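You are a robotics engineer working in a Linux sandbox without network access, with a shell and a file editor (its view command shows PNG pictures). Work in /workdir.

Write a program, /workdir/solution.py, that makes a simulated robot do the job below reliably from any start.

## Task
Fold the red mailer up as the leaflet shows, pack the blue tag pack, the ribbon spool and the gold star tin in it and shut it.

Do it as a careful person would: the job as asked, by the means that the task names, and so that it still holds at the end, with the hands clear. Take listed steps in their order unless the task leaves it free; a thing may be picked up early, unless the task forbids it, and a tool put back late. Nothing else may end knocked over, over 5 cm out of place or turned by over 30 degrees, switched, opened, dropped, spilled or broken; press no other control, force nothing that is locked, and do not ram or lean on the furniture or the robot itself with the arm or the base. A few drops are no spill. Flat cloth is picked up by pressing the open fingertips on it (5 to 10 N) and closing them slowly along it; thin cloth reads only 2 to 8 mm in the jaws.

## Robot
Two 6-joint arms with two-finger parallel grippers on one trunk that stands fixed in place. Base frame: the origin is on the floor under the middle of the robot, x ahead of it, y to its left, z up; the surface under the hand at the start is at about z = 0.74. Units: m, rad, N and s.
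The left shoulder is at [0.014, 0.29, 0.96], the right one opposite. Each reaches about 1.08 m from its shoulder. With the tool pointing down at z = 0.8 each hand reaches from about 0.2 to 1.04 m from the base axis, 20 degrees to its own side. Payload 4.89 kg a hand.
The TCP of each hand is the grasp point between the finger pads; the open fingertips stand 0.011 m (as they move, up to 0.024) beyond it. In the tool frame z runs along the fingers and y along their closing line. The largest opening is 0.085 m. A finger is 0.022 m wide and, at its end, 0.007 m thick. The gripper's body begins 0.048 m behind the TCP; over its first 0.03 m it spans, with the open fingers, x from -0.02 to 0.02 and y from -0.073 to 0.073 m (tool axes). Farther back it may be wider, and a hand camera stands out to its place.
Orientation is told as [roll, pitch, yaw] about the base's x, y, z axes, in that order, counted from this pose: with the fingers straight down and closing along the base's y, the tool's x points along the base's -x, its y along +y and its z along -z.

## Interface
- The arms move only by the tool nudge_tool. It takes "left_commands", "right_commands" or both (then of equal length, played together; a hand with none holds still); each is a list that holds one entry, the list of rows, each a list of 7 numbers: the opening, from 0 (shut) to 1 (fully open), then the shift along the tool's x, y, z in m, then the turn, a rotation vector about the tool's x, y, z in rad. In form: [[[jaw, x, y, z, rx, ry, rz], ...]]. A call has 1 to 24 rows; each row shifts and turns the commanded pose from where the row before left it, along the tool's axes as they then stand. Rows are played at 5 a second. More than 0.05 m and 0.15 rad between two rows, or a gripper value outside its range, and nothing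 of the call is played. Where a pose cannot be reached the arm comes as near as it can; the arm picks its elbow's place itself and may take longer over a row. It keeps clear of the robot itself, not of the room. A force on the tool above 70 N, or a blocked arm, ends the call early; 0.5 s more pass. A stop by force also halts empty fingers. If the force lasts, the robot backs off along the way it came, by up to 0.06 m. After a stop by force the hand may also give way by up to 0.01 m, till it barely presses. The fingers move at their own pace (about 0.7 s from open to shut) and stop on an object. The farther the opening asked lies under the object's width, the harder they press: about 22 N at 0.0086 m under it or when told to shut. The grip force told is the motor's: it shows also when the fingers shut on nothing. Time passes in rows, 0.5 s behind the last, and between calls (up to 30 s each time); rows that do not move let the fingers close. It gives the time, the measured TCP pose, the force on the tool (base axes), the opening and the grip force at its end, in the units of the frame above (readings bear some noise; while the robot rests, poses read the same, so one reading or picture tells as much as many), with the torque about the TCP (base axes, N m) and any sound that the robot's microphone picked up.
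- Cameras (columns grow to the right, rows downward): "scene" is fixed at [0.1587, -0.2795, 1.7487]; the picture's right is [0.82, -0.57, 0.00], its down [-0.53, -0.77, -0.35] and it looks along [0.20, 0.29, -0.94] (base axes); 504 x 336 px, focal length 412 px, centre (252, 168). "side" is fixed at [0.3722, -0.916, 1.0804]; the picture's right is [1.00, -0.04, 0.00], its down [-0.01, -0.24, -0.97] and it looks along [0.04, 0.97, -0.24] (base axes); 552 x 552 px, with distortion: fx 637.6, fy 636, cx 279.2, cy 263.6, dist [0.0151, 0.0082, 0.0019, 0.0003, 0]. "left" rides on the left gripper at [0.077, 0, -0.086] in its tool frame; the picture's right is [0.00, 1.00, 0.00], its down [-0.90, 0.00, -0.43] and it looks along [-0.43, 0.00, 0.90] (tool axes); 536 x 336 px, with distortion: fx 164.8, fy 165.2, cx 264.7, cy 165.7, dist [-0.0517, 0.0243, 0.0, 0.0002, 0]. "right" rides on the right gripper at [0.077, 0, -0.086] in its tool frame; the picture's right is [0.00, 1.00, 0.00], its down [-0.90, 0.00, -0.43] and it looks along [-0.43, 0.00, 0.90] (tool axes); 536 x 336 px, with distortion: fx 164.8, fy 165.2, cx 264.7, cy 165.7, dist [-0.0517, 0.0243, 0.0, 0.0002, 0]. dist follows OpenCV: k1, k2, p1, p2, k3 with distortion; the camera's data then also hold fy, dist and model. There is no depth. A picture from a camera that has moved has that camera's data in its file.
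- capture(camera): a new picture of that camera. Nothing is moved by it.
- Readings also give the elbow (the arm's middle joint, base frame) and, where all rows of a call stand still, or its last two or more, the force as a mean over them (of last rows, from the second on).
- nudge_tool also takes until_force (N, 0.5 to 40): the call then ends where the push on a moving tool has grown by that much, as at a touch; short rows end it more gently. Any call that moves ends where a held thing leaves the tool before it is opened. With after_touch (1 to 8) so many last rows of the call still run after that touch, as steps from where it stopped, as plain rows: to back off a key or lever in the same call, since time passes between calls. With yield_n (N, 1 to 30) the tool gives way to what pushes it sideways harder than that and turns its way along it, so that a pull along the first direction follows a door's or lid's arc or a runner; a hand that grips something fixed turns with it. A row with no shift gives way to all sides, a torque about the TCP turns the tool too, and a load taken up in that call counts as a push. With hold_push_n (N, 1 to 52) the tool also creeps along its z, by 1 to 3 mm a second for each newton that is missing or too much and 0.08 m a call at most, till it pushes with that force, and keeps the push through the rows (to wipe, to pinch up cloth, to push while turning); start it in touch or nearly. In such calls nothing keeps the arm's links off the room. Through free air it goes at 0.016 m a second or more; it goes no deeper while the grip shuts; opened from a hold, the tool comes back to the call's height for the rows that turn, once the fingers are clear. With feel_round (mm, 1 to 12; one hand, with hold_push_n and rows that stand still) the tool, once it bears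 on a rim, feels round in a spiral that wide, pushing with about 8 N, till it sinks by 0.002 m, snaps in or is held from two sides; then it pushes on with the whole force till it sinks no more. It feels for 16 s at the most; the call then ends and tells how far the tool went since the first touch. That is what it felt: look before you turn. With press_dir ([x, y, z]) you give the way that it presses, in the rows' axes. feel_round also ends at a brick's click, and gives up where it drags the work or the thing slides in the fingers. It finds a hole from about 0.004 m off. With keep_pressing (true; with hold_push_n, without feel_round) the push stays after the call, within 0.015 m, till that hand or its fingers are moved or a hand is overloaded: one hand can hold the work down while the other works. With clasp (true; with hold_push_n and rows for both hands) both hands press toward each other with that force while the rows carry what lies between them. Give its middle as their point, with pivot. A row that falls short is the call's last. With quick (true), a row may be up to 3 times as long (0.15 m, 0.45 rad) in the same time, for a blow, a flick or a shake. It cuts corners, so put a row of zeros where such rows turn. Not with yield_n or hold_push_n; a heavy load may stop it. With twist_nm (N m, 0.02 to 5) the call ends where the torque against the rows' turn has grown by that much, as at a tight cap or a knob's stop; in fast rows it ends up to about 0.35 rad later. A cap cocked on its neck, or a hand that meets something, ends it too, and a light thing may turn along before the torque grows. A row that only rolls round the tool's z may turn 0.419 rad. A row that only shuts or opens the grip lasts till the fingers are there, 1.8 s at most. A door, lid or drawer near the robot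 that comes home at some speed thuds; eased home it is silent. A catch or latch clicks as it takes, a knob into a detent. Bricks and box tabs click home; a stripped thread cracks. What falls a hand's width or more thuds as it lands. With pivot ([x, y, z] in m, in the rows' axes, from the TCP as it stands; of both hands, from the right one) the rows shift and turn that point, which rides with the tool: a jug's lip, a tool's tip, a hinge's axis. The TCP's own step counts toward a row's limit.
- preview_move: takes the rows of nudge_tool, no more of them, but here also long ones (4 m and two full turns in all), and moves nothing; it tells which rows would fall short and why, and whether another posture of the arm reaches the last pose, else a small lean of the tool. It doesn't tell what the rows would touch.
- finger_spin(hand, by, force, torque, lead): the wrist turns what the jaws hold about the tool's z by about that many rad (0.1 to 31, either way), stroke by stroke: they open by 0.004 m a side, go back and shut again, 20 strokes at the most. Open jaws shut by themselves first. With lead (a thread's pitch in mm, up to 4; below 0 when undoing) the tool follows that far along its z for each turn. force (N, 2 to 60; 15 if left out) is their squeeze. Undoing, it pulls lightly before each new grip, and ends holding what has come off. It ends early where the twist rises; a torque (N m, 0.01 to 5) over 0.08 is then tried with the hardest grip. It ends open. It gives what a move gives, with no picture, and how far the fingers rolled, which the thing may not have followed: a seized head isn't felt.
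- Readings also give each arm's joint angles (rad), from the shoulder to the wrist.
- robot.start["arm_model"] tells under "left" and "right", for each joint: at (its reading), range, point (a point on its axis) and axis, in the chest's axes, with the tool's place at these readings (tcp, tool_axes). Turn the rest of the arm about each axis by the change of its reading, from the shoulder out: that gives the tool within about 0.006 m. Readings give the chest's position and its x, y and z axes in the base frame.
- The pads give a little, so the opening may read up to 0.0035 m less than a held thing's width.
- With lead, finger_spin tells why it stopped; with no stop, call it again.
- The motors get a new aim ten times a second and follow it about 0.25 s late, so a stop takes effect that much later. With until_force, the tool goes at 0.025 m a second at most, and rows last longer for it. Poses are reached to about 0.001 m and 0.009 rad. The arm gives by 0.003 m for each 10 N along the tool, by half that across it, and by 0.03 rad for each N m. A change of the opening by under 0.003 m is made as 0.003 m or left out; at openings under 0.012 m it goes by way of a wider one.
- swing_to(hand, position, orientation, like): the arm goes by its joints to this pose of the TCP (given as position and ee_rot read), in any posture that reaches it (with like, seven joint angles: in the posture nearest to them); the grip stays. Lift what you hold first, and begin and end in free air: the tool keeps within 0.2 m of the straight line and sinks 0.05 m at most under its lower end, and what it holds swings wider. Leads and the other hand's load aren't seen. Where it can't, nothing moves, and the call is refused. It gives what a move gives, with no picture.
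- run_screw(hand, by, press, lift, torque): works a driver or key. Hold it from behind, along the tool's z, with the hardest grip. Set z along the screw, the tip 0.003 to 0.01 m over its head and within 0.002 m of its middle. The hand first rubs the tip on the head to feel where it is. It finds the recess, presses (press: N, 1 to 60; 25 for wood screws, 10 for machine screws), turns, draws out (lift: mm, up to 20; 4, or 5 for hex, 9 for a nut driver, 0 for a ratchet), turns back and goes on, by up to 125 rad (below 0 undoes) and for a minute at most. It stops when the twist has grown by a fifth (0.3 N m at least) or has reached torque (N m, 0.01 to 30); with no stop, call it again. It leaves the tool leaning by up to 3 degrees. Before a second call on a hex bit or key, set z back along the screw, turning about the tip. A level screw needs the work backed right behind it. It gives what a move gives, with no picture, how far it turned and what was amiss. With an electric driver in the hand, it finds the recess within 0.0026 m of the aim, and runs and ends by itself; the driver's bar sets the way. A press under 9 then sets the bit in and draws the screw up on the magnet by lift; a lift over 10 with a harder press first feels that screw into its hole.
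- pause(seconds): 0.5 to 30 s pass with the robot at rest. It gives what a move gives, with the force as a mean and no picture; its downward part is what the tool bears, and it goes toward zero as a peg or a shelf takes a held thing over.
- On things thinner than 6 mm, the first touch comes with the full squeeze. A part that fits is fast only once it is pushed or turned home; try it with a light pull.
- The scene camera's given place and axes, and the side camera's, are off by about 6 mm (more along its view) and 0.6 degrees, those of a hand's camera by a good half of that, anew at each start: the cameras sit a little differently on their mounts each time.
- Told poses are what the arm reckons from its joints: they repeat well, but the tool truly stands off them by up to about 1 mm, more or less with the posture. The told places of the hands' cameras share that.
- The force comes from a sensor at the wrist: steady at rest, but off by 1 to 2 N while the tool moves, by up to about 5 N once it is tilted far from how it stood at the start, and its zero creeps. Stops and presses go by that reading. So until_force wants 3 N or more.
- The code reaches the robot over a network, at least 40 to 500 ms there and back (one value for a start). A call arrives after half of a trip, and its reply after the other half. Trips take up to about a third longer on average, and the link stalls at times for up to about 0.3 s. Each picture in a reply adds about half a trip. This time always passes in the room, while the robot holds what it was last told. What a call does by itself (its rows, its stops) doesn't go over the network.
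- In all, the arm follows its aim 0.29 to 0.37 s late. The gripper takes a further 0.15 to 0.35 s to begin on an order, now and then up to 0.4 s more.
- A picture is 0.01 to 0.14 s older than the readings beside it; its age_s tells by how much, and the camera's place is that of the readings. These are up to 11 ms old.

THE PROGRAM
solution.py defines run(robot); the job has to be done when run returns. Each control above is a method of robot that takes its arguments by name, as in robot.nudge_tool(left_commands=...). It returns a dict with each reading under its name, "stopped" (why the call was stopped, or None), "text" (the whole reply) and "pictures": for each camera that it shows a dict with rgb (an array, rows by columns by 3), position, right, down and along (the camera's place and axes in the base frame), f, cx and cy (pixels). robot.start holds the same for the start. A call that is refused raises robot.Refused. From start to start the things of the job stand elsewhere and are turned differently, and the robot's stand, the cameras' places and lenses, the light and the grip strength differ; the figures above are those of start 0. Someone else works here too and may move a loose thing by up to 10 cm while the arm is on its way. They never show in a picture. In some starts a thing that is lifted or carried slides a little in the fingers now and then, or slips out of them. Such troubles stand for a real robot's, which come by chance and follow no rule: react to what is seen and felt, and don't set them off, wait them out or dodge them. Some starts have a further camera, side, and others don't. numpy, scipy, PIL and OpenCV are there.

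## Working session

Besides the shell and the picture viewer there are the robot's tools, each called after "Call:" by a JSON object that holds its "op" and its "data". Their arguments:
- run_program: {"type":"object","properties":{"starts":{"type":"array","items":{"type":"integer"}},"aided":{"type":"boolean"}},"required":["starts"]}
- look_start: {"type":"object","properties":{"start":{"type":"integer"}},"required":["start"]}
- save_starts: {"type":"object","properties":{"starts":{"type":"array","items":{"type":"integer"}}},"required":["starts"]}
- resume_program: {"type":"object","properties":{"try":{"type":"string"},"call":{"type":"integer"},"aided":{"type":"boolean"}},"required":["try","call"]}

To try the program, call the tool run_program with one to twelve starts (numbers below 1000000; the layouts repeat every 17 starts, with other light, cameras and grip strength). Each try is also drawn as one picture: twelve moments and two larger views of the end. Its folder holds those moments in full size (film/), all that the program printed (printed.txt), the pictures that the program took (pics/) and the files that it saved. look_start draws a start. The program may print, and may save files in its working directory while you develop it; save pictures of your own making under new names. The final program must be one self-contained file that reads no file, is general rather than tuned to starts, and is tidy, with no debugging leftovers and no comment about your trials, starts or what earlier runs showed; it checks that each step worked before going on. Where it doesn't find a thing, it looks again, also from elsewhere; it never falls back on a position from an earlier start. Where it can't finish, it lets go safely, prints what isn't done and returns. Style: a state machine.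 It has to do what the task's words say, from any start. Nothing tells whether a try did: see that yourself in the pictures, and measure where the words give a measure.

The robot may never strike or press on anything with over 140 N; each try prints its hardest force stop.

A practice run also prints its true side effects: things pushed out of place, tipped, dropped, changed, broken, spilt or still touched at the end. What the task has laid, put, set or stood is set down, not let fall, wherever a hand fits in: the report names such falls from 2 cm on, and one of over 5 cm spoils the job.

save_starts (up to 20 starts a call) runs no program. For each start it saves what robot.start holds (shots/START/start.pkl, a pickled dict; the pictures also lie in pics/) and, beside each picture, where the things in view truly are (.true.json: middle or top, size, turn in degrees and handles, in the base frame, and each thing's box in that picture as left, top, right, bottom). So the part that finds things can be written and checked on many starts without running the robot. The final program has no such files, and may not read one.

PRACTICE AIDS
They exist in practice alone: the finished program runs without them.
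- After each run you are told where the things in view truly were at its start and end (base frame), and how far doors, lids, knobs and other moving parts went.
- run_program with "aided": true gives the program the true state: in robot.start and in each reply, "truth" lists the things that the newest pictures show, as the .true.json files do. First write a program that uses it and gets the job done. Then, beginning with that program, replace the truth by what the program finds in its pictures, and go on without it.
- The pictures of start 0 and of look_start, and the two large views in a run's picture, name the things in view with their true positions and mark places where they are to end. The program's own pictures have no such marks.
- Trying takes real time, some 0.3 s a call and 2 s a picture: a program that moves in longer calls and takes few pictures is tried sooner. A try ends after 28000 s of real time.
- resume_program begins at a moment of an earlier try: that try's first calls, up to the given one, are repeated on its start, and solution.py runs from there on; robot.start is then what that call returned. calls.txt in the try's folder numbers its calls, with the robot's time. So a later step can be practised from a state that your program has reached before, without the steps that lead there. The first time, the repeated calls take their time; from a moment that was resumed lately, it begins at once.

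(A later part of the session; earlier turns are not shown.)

View /workdir/tmp/m1.png

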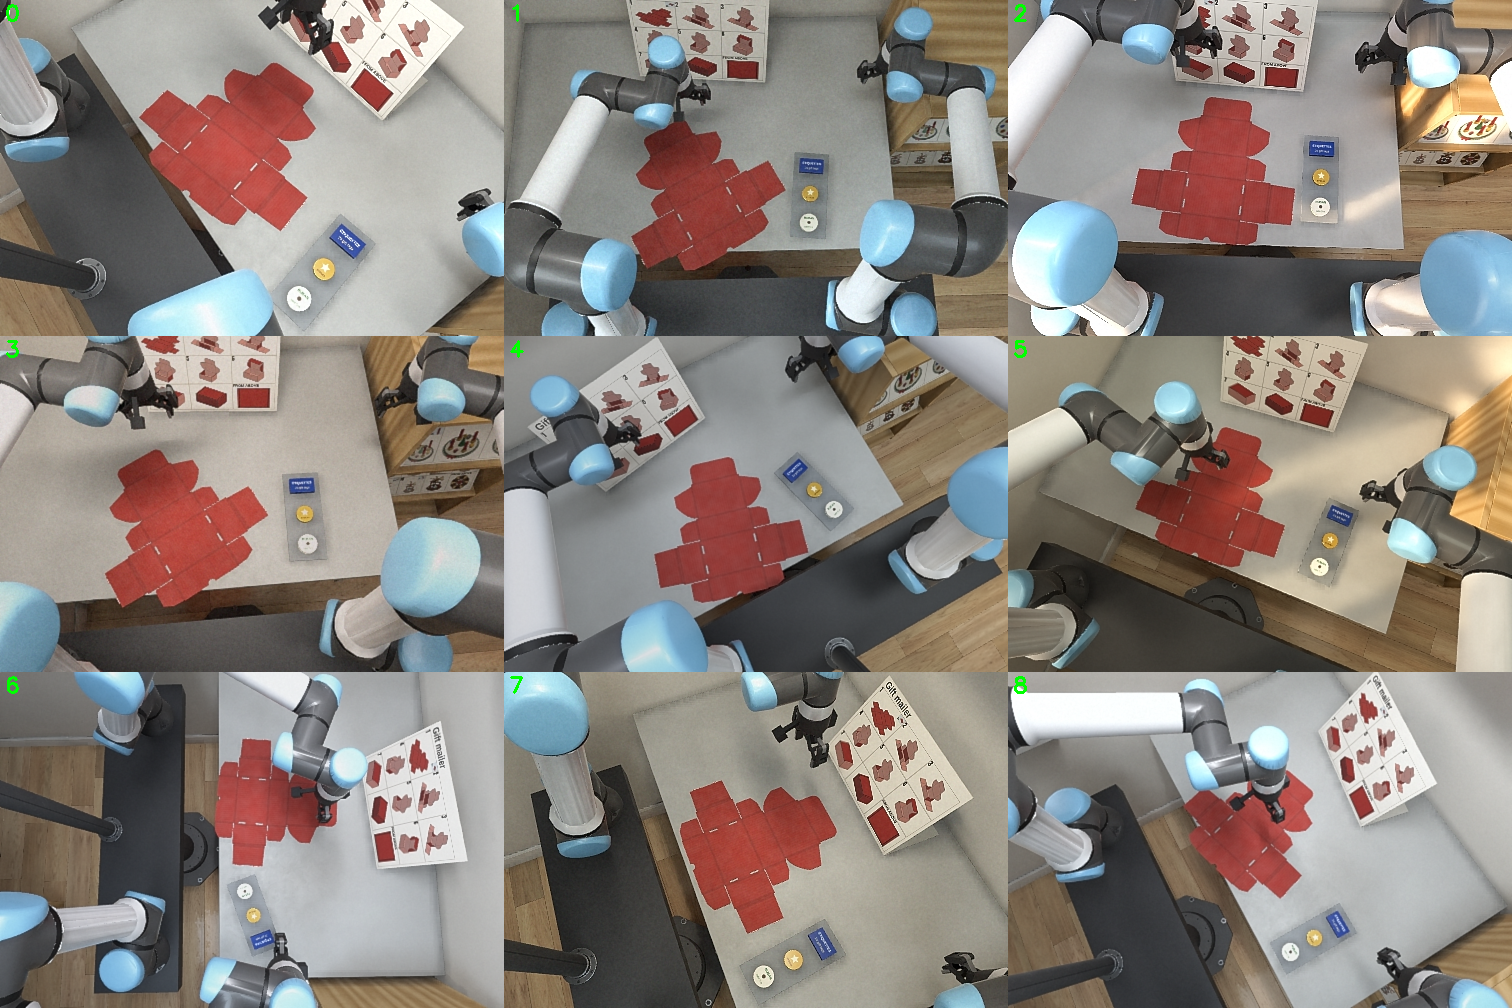

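View /workdir/tmp/m2.png

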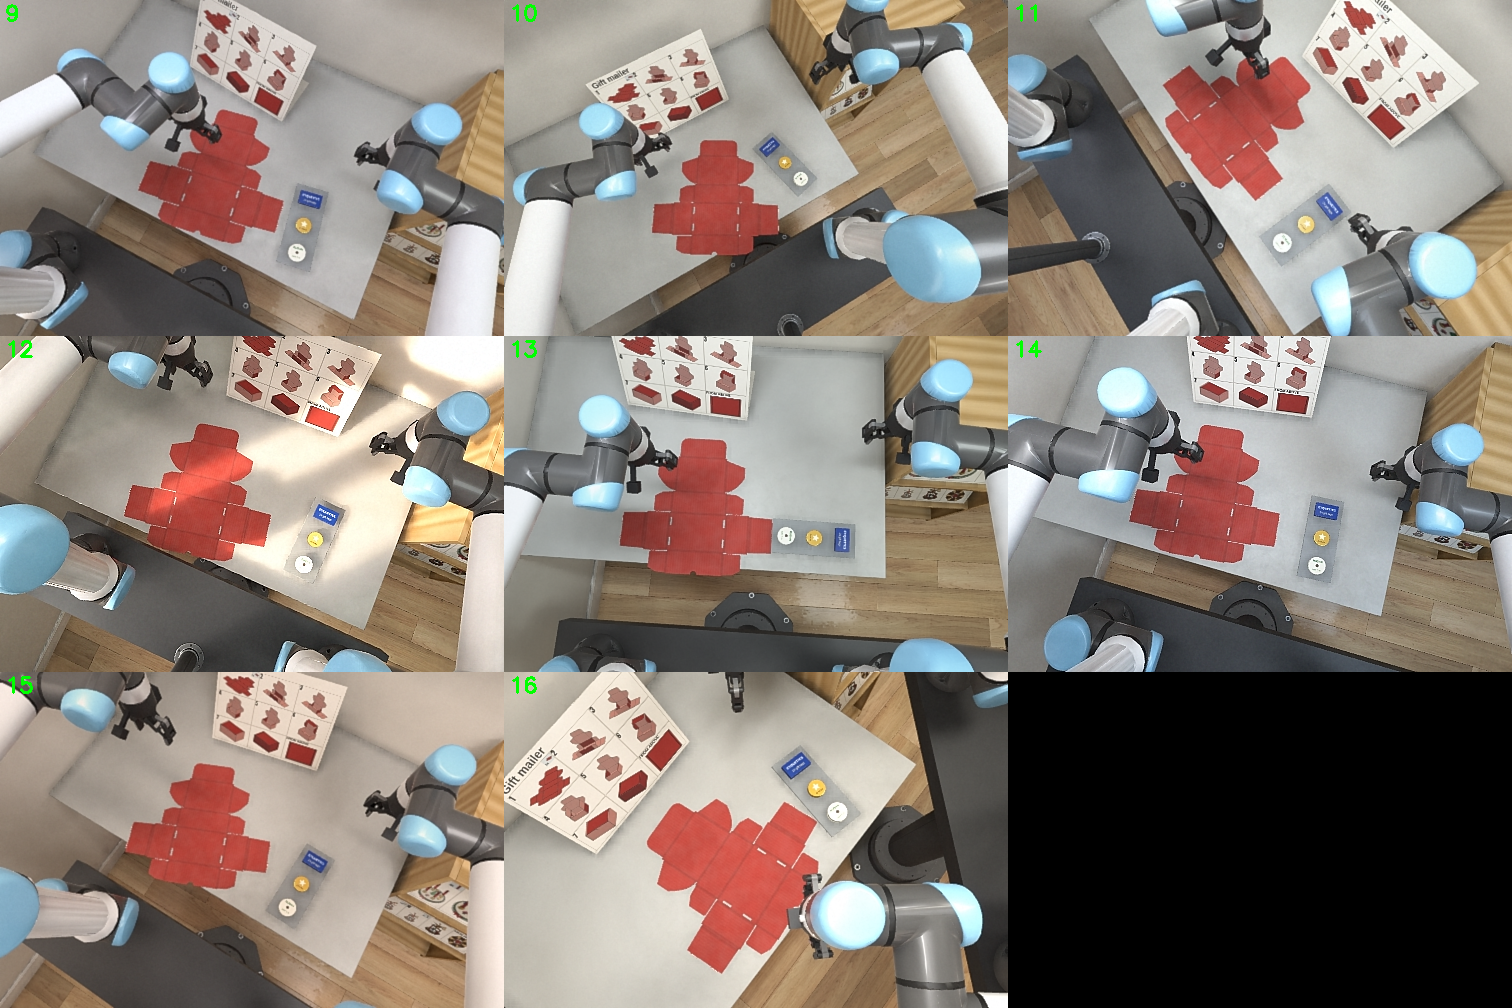

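View /workdir/tmp/m3.png

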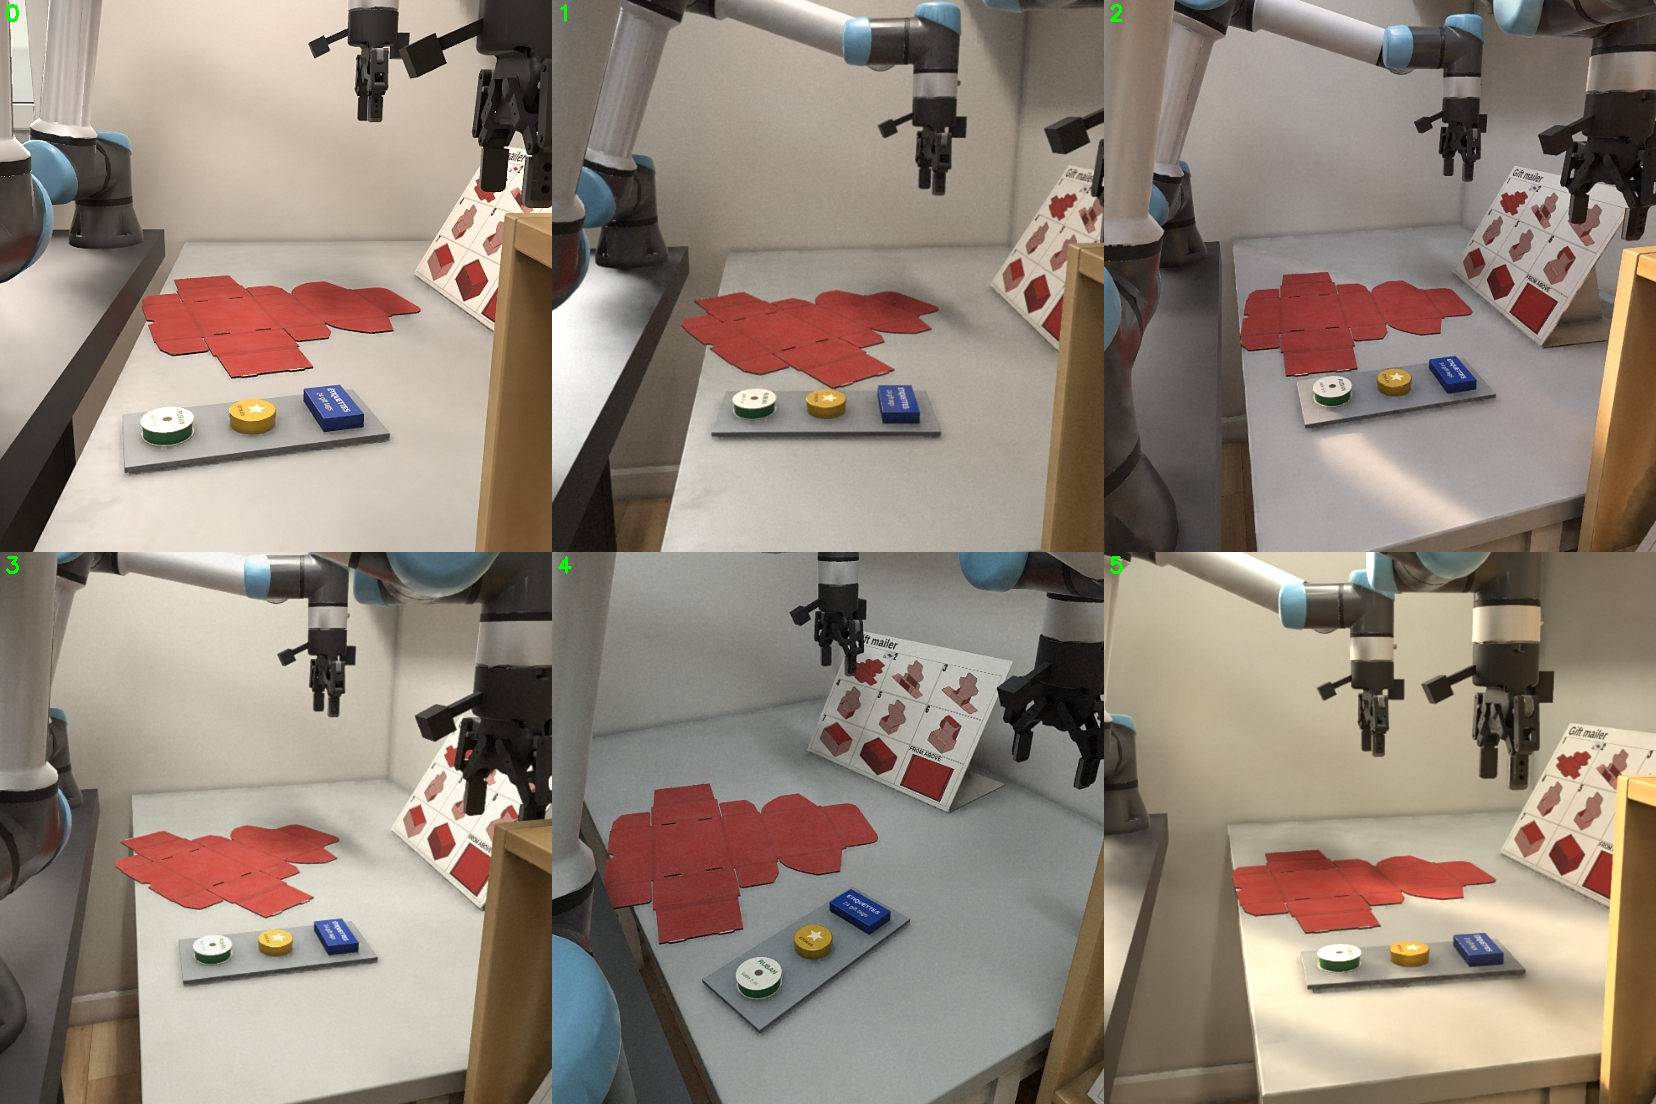

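```bash
cd /workdir; python3 - <<'E'
import json,pickle,numpy as np
# all moving parts in mailer frame
seen={}
for s in range(17):
    T={}
    for c in ['scene','left','right','side']:
        for t in json.load(open(f'shots/{s}/pics/000_{c}.true.json'))['things']: T[t['name']]=t
    m=T['red mailer']; a=np.radians(m['yaw']); c=np.array(m['centre'])
    R=np.array([[np.cos(a),-np.sin(a),0],[np.sin(a),np.cos(a),0],[0,0,1]])
    for n,t in T.items():
        if n.startswith('red mailer '):
            f=lambda p:R.T@(np.array(p)-c)
            seen.setdefault(n,[]).append(np.r_[f(t.get('centre',t.get('top'))),f(t['pivot']) if 'pivot' in t else [0,0,0],R.T@np.array(t.get('axis',[0,0,0])),f(t['handles'][0]) if 'handles' in t else [0,0,0],t.get('shut_open',[0,0]),t.get('now',0)])
np.set_printoptions(precision=4,suppress=True,linewidth=200)
for n,v in seen.items(): print(n,len(v),np.mean(v,0))
E
```

```text
red mailer inside 17 [0.     0.0039 0.002  0.     0.     0.     0.     0.     0.     0.     0.     0.     0.     0.     0.    ]
red mailer lid 16 [ 0.      0.1944  0.     -0.      0.1345  0.      0.9997 -0.0009  0.      0.      0.      0.     90.      0.      0.    ]
red mailer right lid wing 17 [ 0.1095  0.1945  0.      0.082   0.1927  0.     -0.0008 -0.9999  0.      0.1379  0.2065  0.     90.      0.      0.    ]
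red mailer tuck flap 15 [-0.0001  0.2872  0.      0.      0.2541  0.      0.9995 -0.0007  0.     -0.0001  0.3123  0.     90.      0.      0.    ]
red mailer back wall 17 [ 0.0001  0.0981  0.      0.      0.0615  0.      0.9999 -0.0008  0.      0.      0.      0.     90.      0.      0.    ]
red mailer right back ear 15 [ 0.1176  0.0967  0.      0.0899  0.0986  0.     -0.0011 -0.9999  0.      0.1394  0.0928  0.     90.      0.      0.    ]
red mailer left lid wing 15 [-0.1094  0.1945  0.     -0.0819  0.1928  0.      0.0007  0.9995  0.     -0.1381  0.2066  0.     90.      0.      0.    ]
red mailer left back ear 16 [-0.1176  0.0966  0.     -0.0899  0.0988  0.      0.0009  0.9997  0.     -0.1393  0.0926  0.     90.      0.      0.    ]
red mailer right outer wall 10 [ 0.13    0.0001  0.      0.0935 -0.0001  0.     -0.0009 -1.0002  0.      0.      0.      0.     90.      0.      0.    ]
red mailer right wall top 5 [ 0.1703  0.0004  0.      0.1664  0.0003  0.     -0.     -1.0004  0.      0.      0.      0.     90.      0.      0.    ]
red mailer right inner wall 3 [ 0.2097  0.0002  0.      0.1737 -0.      0.     -0.0013 -1.0015  0.      0.238   0.0005  0.     90.      0.      0.    ]
red mailer left outer wall 13 [-0.13    0.0001  0.     -0.0934 -0.      0.      0.0013  1.0003  0.      0.      0.      0.     90.      0.      0.    ]
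red mailer left wall top 11 [-0.17    0.0003  0.     -0.1665  0.0002  0.      0.0021  1.0001  0.      0.      0.      0.     90.      0.      0.    ]
red mailer left inner wall 5 [-0.2092  0.0004  0.     -0.1733  0.0003  0.      0.0035  1.0002  0.     -0.2379  0.0004  0.     90.      0.      0.    ]
red mailer front wall 2 [ 0.0001 -0.0977  0.     -0.0001 -0.0618  0.     -1.0027  0.001   0.      0.      0.      0.     90.      0.      0.    ]
red mailer right front ear 2 [ 0.1175 -0.0968  0.      0.0899 -0.0992  0.     -0.001  -1.0027  0.      0.1397 -0.0929  0.     90.      0.      0.    ]
red mailer left front ear 3 [-0.1177 -0.0966  0.     -0.0899 -0.099   0.     -0.0015  1.0004  0.     -0.1395 -0.093   0.     90.      0.      0.    ]
```

```bash
cd /workdir; mkdir -p dev; cat > dev/lib0.py <<'E'
import numpy as np, cv2, json, pickle, os, time
from scipy.spatial.transform import Rotation as Rot
np.set_printoptions(precision=4,suppress=True,linewidth=200)
R0=np.diag([-1.,1.,-1.])
def rpy2R(rpy): return Rot.from_euler('xyz',rpy).as_matrix()@R0
def R2rpy(R): return Rot.from_matrix(R@R0).as_euler('xyz')
def rv(v): return Rot.from_rotvec(v).as_matrix()
class Bot:
    def __init__(s,robot):
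        s.r=robot; s.last=robot.start; s.p={};s.R={};s.j={}
        for h in('left','right'):
            s.p[h]=np.array(s.last[h+'_position'],float); s.R[h]=rpy2R(s.last[h+'_ee_rot']); s.j[h]=min(1,s.last[h+'_grip_width']/0.085)
    def rows(s,h,p,R,j,step=0.045,turn=0.14,n=None):
        p0,Ra=s.p[h],s.R[h]
        w=Rot.from_matrix(Ra.T@R).as_rotvec()
        n=n or max(1,int(np.ceil(np.linalg.norm(p-p0)/step)),int(np.ceil(np.linalg.norm(w)/turn)))
        out=[]
        for i in range(n):
            Ri=Ra@rv(w*i/n)
            out.append([j,*(Ri.T@(p-p0)/n),*(w/n)])
        return out
    def go(s,h,p=None,R=None,j=None,step=0.045,turn=0.14,n=None,**kw):
        p=s.p[h] if p is None else np.array(p,float); R=s.R[h] if R is None else R; j=s.j[h] if j is None else j
        rows=s.rows(h,p,R,j,step,turn,n)
        for k in range(0,len(rows),24):
            s.last=s.r.nudge_tool(**{h+'_commands':[[list(map(float,r)) for r in rows[k:k+24]]]},**kw)
        s.p[h],s.R[h],s.j[h]=p,R,j
        L=s.last
        print(h,'t',L['time'],'cmd',p,'err',np.array(L[h+'_position'])-p,'F',L[h+'_contact_force'],'w',L[h+'_grip_width'],L['stopped'])
        return L
E
cat > dev/e1.py <<'E'
def run(robot):
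    print(os.getcwd(), os.path.exists('/workdir/dev/lib0.py'))
    b=Bot(robot)
    print(robot.start.get('truth'))
    L=b.go('left',[0.55,0.12,1.0],rpy2R([0,-0.6,0.1]),0)
    print(L['text']); print(L.keys(), L['pictures'].keys())
    L=b.go('left',[0.66,0.13,0.93],rpy2R([0,-0.6,0.1]),0)
    robot.capture(camera='left')
    b.go('left',[0.66,0.13,0.88],rpy2R([0,-0.8,0.1]),1)
    robot.capture(camera='left')
    for y in (0.05,0.13,0.21):
      for x,z in ((0.72,0.845),(0.76,0.90)):
        b.go('left',[x,y,z],rpy2R([0,-0.6,0.1]),1)
        robot.capture(camera='left')
    b.go('left',[0.6,0.13,0.95],rpy2R([0,0,0.1]),1)
    b.go('left',[0.33,0.094,0.85],rpy2R([0,0.3,0.26]),1)
    robot.capture(camera='left')
    b.go('left',[0.52,0.146,0.85],rpy2R([0,0.3,0.26]),1)
    robot.capture(camera='left')
    L=robot.capture(camera='side'); print(L['text'],L.keys())
E
cat dev/lib0.py dev/e1.py > solution.py
```

```text
(no output)
```

Call:
{"op": "run_program", "data": {"starts": [0], "aided": true}}

```text
start 0: the program ran to its end; ended at 20 s after 23 calls; force stops 0; side effects: none; picture: runs/002_start0/film.png
truly, at the start (base frame, m): red mailer middle [0.33, 0.094, 0.741], turned -75.0 degrees; blue tag pack middle [0.455, -0.27, 0.756], turned -78.0 degrees; red mailer inside top [0.334, 0.095, 0.743], turned -75.0 degrees; ribbon spool middle [0.279, -0.308, 0.756], turned -78.0 degrees; gold star tin middle [0.367, -0.289, 0.756], turned -78.0 degrees; red mailer lid middle [0.518, 0.146, 0.741], turned to -0.0 degrees (shut 90.0, open 0.0); red mailer right lid wing middle [0.547, 0.04, 0.741], turned to 0.0 degrees (shut 90.0, open 0.0); red mailer tuck flap middle [0.607, 0.17, 0.741], turned to -0.0 degrees (shut 90.0, open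 0.0); red mailer back wall middle [0.425, 0.12, 0.741], turned to -0.0 degrees (shut 90.0, open 0.0); red mailer right back ear middle [0.454, 0.006, 0.741], turned to 0.0 degrees (shut 90.0, open 0.0); mailer leaflet middle [0.817, 0.146, 0.873], turned -84.0 degrees; red mailer left lid wing middle [0.489, 0.251, 0.741], turned to 0.0 degrees (shut 90.0, open 0.0); goods board middle [0.367, -0.289, 0.744], turned -78.0 degrees; red mailer left back ear middle [0.392, 0.233, 0.741], turned to 0.0 degrees (shut 90.0, open 0.0); red mailer right outer wall middle [0.364, -0.031, 0.741], turned to 0.0 degrees (shut 90.0, open 0.0); red mailer right wall top middle [0.375, -0.07, 0.741], turned to 0.0 degrees (shut 90.0, open 0.0)
truly, at the end (base frame, m): red mailer middle [0.33, 0.094, 0.741], turned -75.0 degrees; blue tag pack middle [0.455, -0.27, 0.756], turned -78.0 degrees; red mailer inside top [0.334, 0.095, 0.743], turned -75.0 degrees; ribbon spool middle [0.279, -0.308, 0.756], turned -78.0 degrees; gold star tin middle [0.367, -0.289, 0.756], turned -78.0 degrees; red mailer lid middle [0.518, 0.146, 0.741], turned to -0.0 degrees (shut 90.0, open 0.0); red mailer tuck flap middle [0.607, 0.17, 0.741], turned to -0.0 degrees (shut 90.0, open 0.0); red mailer back wall middle [0.425, 0.12, 0.741], turned to -0.0 degrees (shut 90.0, open 0.0); red mailer left lid wing middle [0.489, 0.251, 0.741], turned to 0.0 degrees (shut 90.0, open 0.0); red mailer right lid wing middle [0.547, 0.04, 0.741], turned to 0.0 degrees (shut 90.0, open 0.0); red mailer left back ear middle [0.392, 0.233, 0.741], turned to 0.0 degrees (shut 90.0, open 0.0); red mailer right back ear middle [0.454, 0.006, 0.741], turned to 0.0 degrees (shut 90.0, open 0.0); red mailer left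 outer wall middle [0.296, 0.22, 0.741], turned to 0.0 degrees (shut 90.0, open 0.0); red mailer right outer wall middle [0.364, -0.031, 0.741], turned to 0.0 degrees (shut 90.0, open 0.0); red mailer left wall top middle [0.285, 0.258, 0.741], turned to 0.0 degrees (shut 90.0, open 0.0); red mailer right wall top middle [0.375, -0.07, 0.741], turned to 0.0 degrees (shut 90.0, open 0.0)
truly, parts that move: red mailer lid turns from 90 (shut) to 0 (open) degrees: -0 at the start, -0 to -0 on the way, -0 at the end; red mailer right lid wing turns from 90 (shut) to 0 (open) degrees: 0 at the start, 0 to 0 on the way, 0 at the end; red mailer tuck flap turns from 90 (shut) to 0 (open) degrees: -0 at the start, -0 to -0 on the way, -0 at the end; red mailer back wall turns from 90 (shut) to 0 (open) degrees: -0 at the start, -0 to -0 on the way, -0 at the end; red mailer right back ear turns from 90 (shut) to 0 (open) degrees: 0 at the start, 0 to 0 on the way, 0 at the end; red mailer left lid wing turns from 90 (shut) to 0 (open) degrees: 0 at the start, 0 to 0 on the way, 0 at the end; red mailer left back ear turns from 90 (shut) to 0 (open) degrees: 0 at the start, 0 to 0 on the way, 0 at the end; red mailer right outer wall turns from 90 (shut) to 0 (open) degrees: 0 at the start, 0 to 0 on the way, 0 at the end
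-0.066, 0.741], 'now': 0.0, 'shut_open': [90.0, 0.0]}]
left t 2.5 cmd [0.55 0.12 1.  ] err [-0.0004  0.      0.    ] F [-0.9, -0.9, -1.8] w 0.0 None
time: 2.5
left_position: [0.5496, 0.12, 1.0]
left_ee_rot: [0.0, -0.6, 0.103]
left_contact_force: [-0.9, -0.9, -1.8]
left_torque: [0.15, -0.23, 0.12]
left_grip_width: 0.0
left_grasp_force: 17.3
left_joint angles: [0.44, 0.122, 0.0, 2.084, 2.737, 1.868, 0.461]
left_elbow: [0.1039, 0.3921, 1.3819]
right_position: [0.58, -0.4036, 1.0182]
right_ee_rot: [0.0, 0.0, 0.0]
right_contact_force: [0.5, -0.2, -0.2]
right_torque: [0.02, 0.08, 0.0]
right_grip_width: 0.0853
right_grasp_force: 0.0
right_joint angles: [-0.229, 0.072, 0.0, 1.819, 1.892, 1.571, -0.229]
right_elbow: [0.091, -0.42, 1.384]
left joints allow a turn about the tool's z of: [3.491, -2.443]
chest position: [-0.0, 0.0001, 0.9601]
chest axes: [[1.0, 0.0, 0.0], [0.0, 1.0, 0.0], [0.0, 0.0, 1.0]]
dict_keys(['stopped', 'text', 'time', 'left_position', 'left_ee_rot', 'left_contact_force', 'left_torque', 'left_grip_width', 'left_grasp_force', 'left_joint angles', 'left_elbow', 'right_position', 'right_ee_rot', 'right_contact_force', 'right_torque', 'right_grip_width', 'right_grasp_force', 'right_joint angles', 'right_elbow', "left joints allow a turn about the tool's z of", 'chest position', 'chest axes', 'truth', 'pictures']) dict_keys([])
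left t 3.8 cmd [0.66 0.13 0.93] err [-0.0006 -0.0003 -0.0004] F [-1.2, -1.6, -1.5] w 0.0 None
left t 5.2 cmd [0.66 0.13 0.88] err [ 0.0001 -0.0001  0.0007] F [-0.7, -1.4, -2.2] w 0.0853 None
left t 6.7 cmd [0.72  0.05  0.845] err [-0.0007 -0.0001  0.0002] F [-0.7, -1.1, -2.0] w 0.0853 None
left t 8.0 cmd [0.76 0.05 0.9 ] err [-0.0009  0.0006  0.0001] F [-0.7, -1.1, -2.0] w 0.0853 None
left t 9.6 cmd [0.72  0.13  0.845] err [-0.0006 -0.0001  0.0003] F [-0.7, -1.4, -1.8] w 0.0853 None
left t 10.9 cmd [0.76 0.13 0.9 ] err [-0.0007  0.0008  0.0007] F [-0.7, -1.1, -1.7] w 0.0853 None
left t 12.4 cmd [0.72  0.21  0.845] err [-0.0005  0.0004  0.0008] F [-1.2, -1.4, -1.7] w 0.0853 None
left t 13.8 cmd [0.76 0.21 0.9 ] err [-0.0005  0.0001  0.0005] F [-0.3, -1.3, -1.8] w 0.0853 None
left t 15.7 cmd [0.6  0.13 0.95] err [-0.001   0.0008  0.001 ] F [0.0, 0.1, 0.1] w 0.0853 None
left t 17.9 cmd [0.33  0.094 0.85 ] err [-0.0007  0.0009  0.001 ] F [0.1, -0.4, 1.3] w 0.0853 None
left t 19.8 cmd [0.52  0.146 0.85 ] err [-0.0007  0.0009  0.0003] F [0.1, 0.1, 0.9] w 0.0853 None
taken dict_keys(['stopped', 'text', 'taken', 'truth', 'pictures'])
```

```bash
cd /workdir; ls -R runs | head -70; head -c 600 runs/002_start0/printed.txt; cat runs/002_start0/calls.txt | cut -c1-200 | head -30
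```

```text
runs:
002_start0

runs/002_start0:
calls.txt
film
film.png
pics
printed.txt
solution.py

runs/002_start0/film:
00_0s.png
01_0s.png
02_5s.png
03_5s.png
04_5s.png
05_11s.png
06_11s.png
07_18s.png
08_18s.png
09_18s.png
10_20s.png
11_20s.png

runs/002_start0/pics:
000_left.json
000_left.png
000_right.json
000_right.png
000_scene.json
000_scene.png
000_side.json
000_side.png
003_left.json
003_left.png
006_left.json
006_left.png
008_left.json
008_left.png
010_left.json
010_left.png
012_left.json
012_left.png
015_left.json
015_left.png
017_left.json
017_left.png
019_left.json
019_left.png
023_left.json
023_left.png
025_left.json
025_left.png
026_side.json
026_side.png
/workdir/runs/002_start0 True
[{'name': 'red mailer', 'centre': [0.33, 0.094, 0.741], 'size': [0.186, 0.123, 0.003], 'yaw': -75.0, 'tilt': 0, 'foot_top_z': [0.74, 0.743]}, {'name': 'blue tag pack', 'centre': [0.455, -0.27, 0.756], 'size': [0.075, 0.045, 0.016], 'yaw': -78.0, 'tilt': 0, 'foot_top_z': [0.748, 0.764]}, {'name': 'red mailer inside', 'top': [0.334, 0.095, 0.743], 'size': [0.142, 0.096], 'yaw': -75.0}, {'name': 'ribbon spool', 'centre': [0.279, -0.308, 0.756], 'size': [0.054, 0.054, 0.016], 'yaw': -78.0, 'tilt': 0, 'foot_top_z': [0.748, 0.764]}, {'name': 'gold star tin', 'centre': [1 2.5 s nudge_tool
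2 3.8 s nudge_tool
3 3.9 s capture
4 5.2 s nudge_tool
5 5.3 s capture
6 6.7 s nudge_tool
7 6.8 s capture
8 8.0 s nudge_tool
9 8.1 s capture
10 9.6 s nudge_tool
11 9.7 s capture
12 10.9 s nudge_tool
13 11.0 s capture
14 12.4 s nudge_tool
15 12.5 s capture
16 13.8 s nudge_tool
17 13.8 s capture
18 15.7 s nudge_tool
19 17.9 s nudge_tool
20 18.0 s capture
21 19.8 s nudge_tool
22 19.9 s capture
23 20.0 s capture
```

View /workdir/runs/002_start0/film.png

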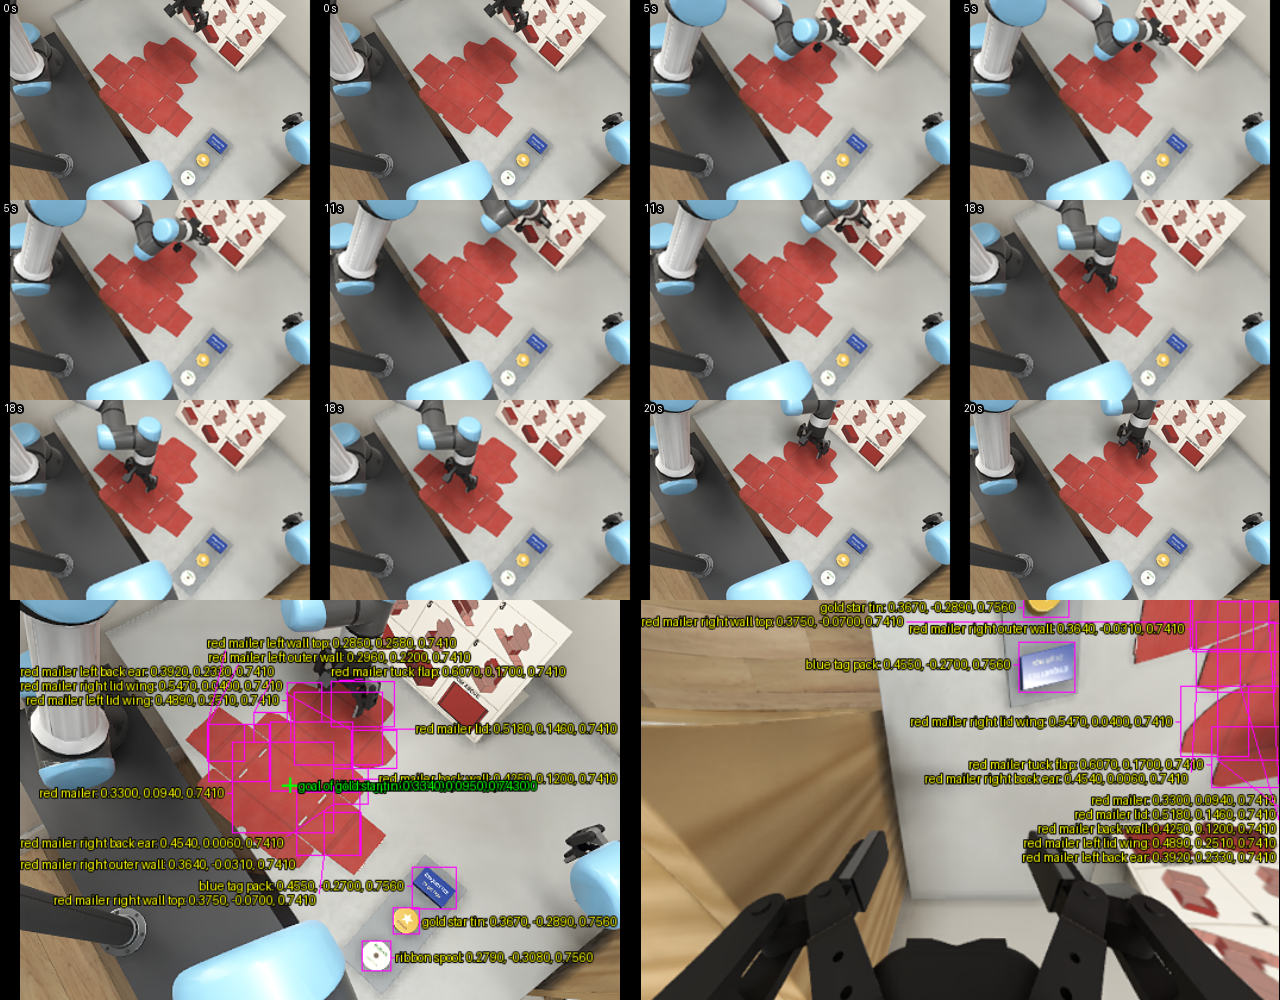

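```bash
cd /workdir; cat > dev/m.py <<'E'
import sys,cv2,numpy as np,glob,os
# m.py out ncols scale files...
out,n,sc=sys.argv[1],int(sys.argv[2]),float(sys.argv[3])
ims=[]
for f in sys.argv[4:]:
    crop=None
    if ':' in f: f,c=f.split(':'); crop=list(map(int,c.split(',')))
    im=cv2.imread(f)
    if crop: im=im[crop[1]:crop[3],crop[0]:crop[2]]
    im=cv2.resize(im,None,fx=sc,fy=sc,interpolation=cv2.INTER_CUBIC if sc>1 else cv2.INTER_AREA)
    cv2.putText(im,os.path.basename(f)[:-4],(4,14),0,0.5,(0,255,0),1)
    ims.append(im)
H=max(i.shape[0] for i in ims);W=max(i.shape[1] for i in ims)
r=(len(ims)+n-1)//n
M=np.zeros((H*r,W*n,3),np.uint8)
for k,i in enumerate(ims): M[k//n*H:k//n*H+i.shape[0],k%n*W:k%n*W+i.shape[1]]=i
cv2.imwrite(out,M)
E
P=runs/002_start0/pics; python3 dev/m.py tmp/a.png 2 1.6 $P/006_left.png $P/008_left.png $P/010_left.png $P/012_left.png $P/015_left.png $P/019_left.png
```

```text
(no output)
```

View /workdir/tmp/a.png

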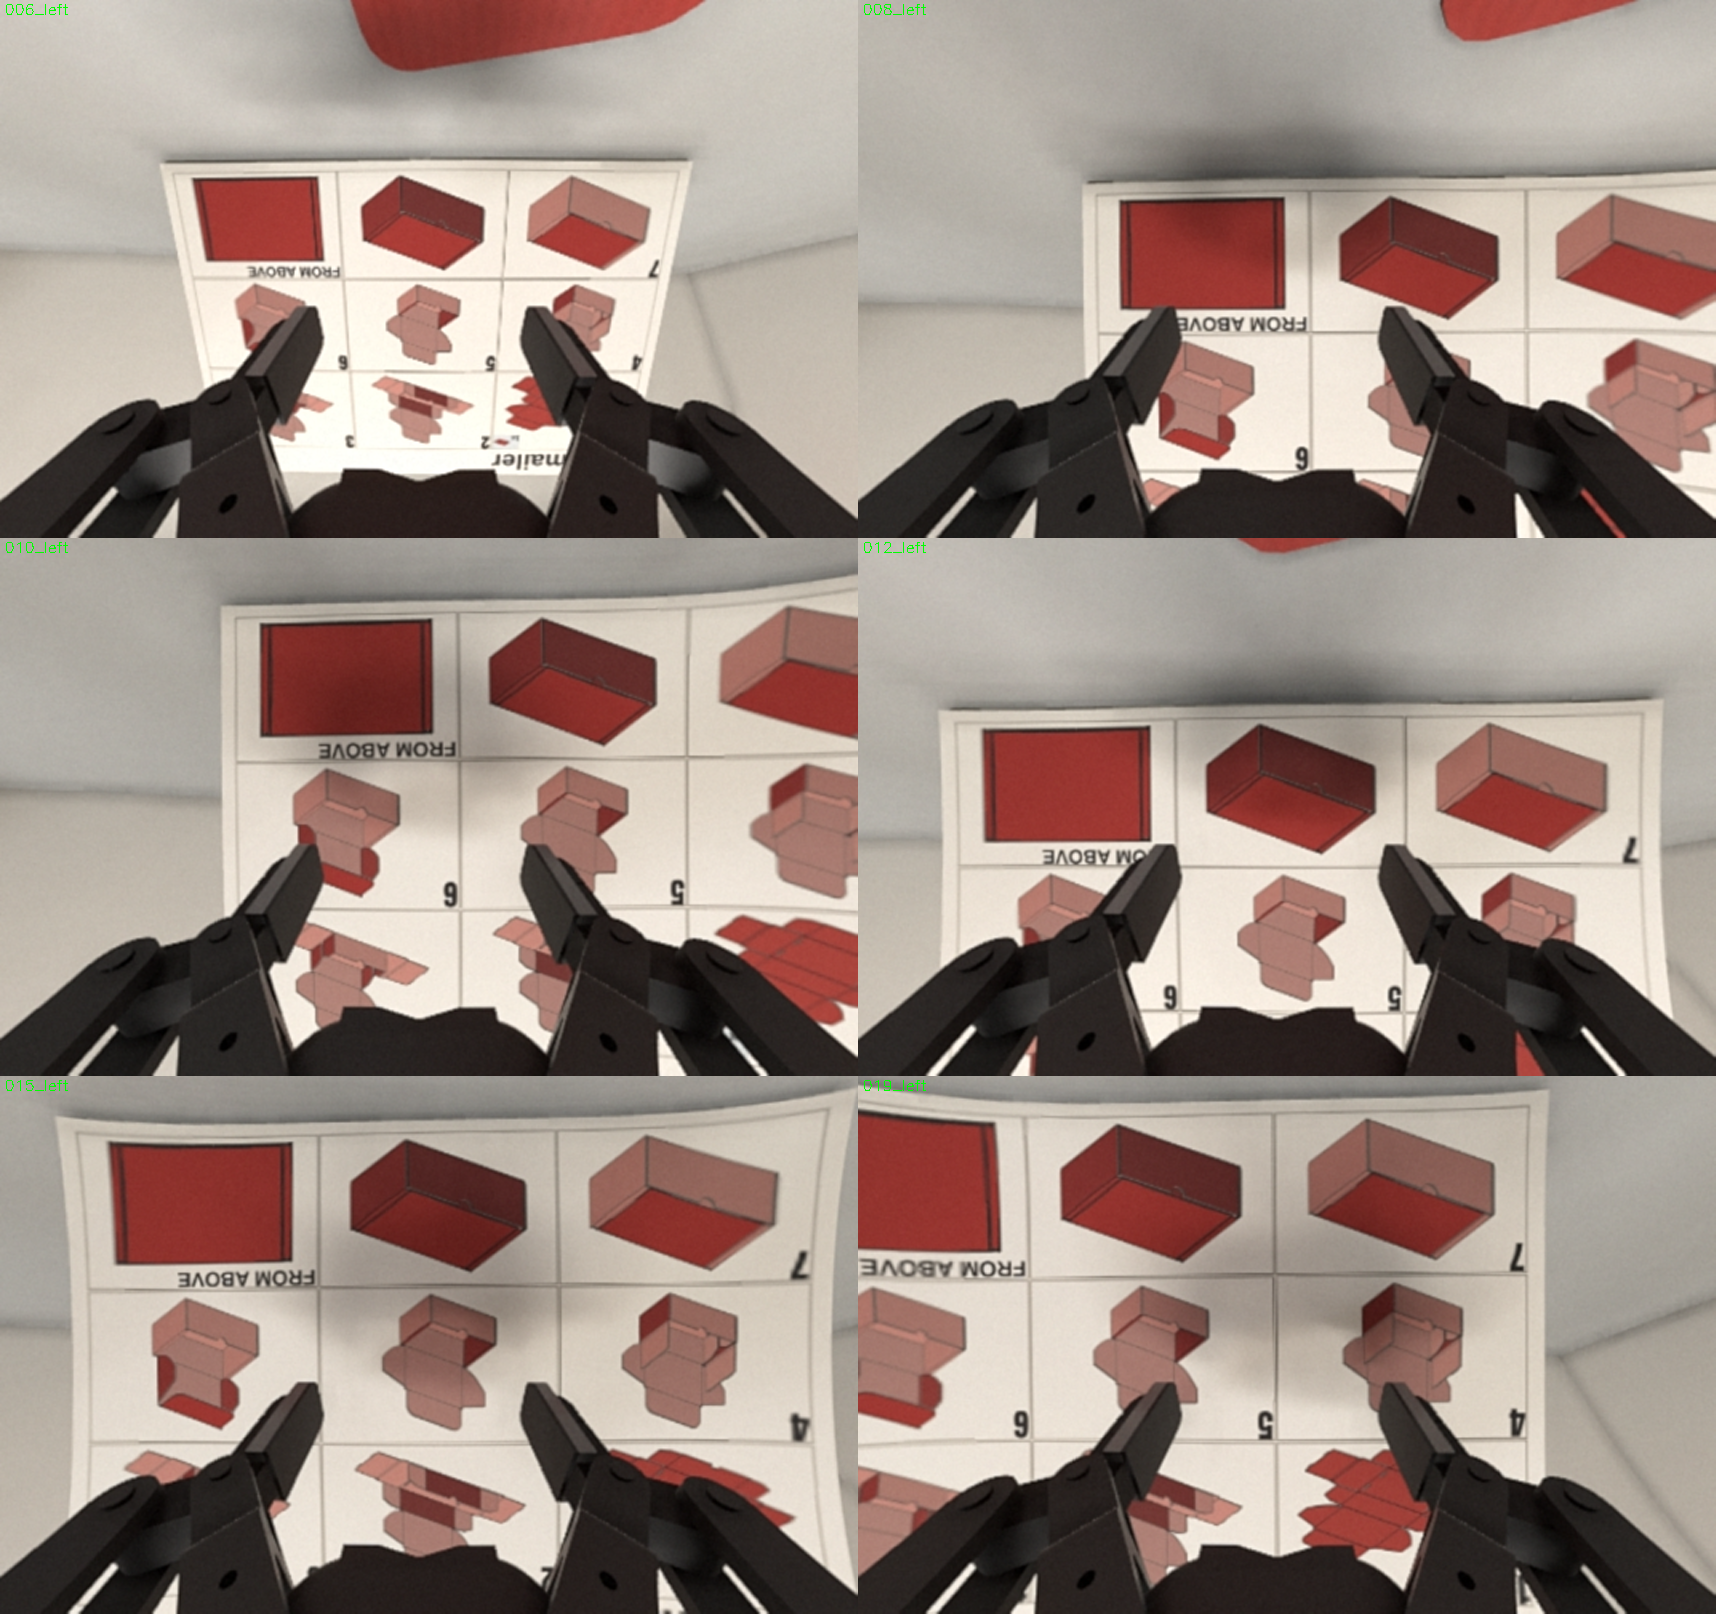

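```bash
cd /workdir; cat > dev/ortho.py <<'E'
import json,cv2,numpy as np,sys
def proj(c,P):
    d=P-np.array(c['position']); z=d@np.array(c['along']); x=d@np.array(c['right'])/z; y=d@np.array(c['down'])/z
    k=c.get('dist',[0]*5); r2=x*x+y*y; s=1+k[0]*r2+k[1]*r2**2+k[4]*r2**3
    xd=x*s+2*k[2]*x*y+k[3]*(r2+2*x*x); yd=y*s+k[2]*(r2+2*y*y)+2*k[3]*x*y
    return np.stack([c['f']*xd+c['cx'],c.get('fy',c['f'])*yd+c['cy']],-1)
def ortho(f,c0,yaw,xr,yr,z,res):
    c=json.load(open(f[:-4]+'.json')); im=cv2.imread(f)
    X,Y=np.meshgrid(np.arange(xr[0],xr[1],res),np.arange(yr[1],yr[0],-res))
    a=np.radians(yaw); P=np.stack([c0[0]+np.cos(a)*X-np.sin(a)*Y,c0[1]+np.sin(a)*X+np.cos(a)*Y,X*0+z],-1)
    uv=proj(c,P).astype(np.float32)
    return cv2.remap(im,uv[...,0],uv[...,1],cv2.INTER_CUBIC)
E
python3 - <<'E'
import sys; sys.path.insert(0,'dev')
from ortho import *
P='runs/002_start0/pics/'
o=[ortho(P+f,[0.33,0.094],-75,(-0.27,0.27),yr,0.743,0.0004) for f,yr in (('025_left.png',(0.1,0.34)),('023_left.png',(-0.15,0.1)))]
o=np.vstack(o)
for x in np.arange(-0.25,0.26,0.05): cv2.line(o,(int((x+.27)/.0004),0),(int((x+.27)/.0004),12),(255,0,0),1)
cv2.imwrite('tmp/a.png',o)
E
P=runs/002_start0/pics; python3 dev/m.py tmp/b.png 2 1.6 $P/023_left.png $P/025_left.png
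```

```text
(no output)
```

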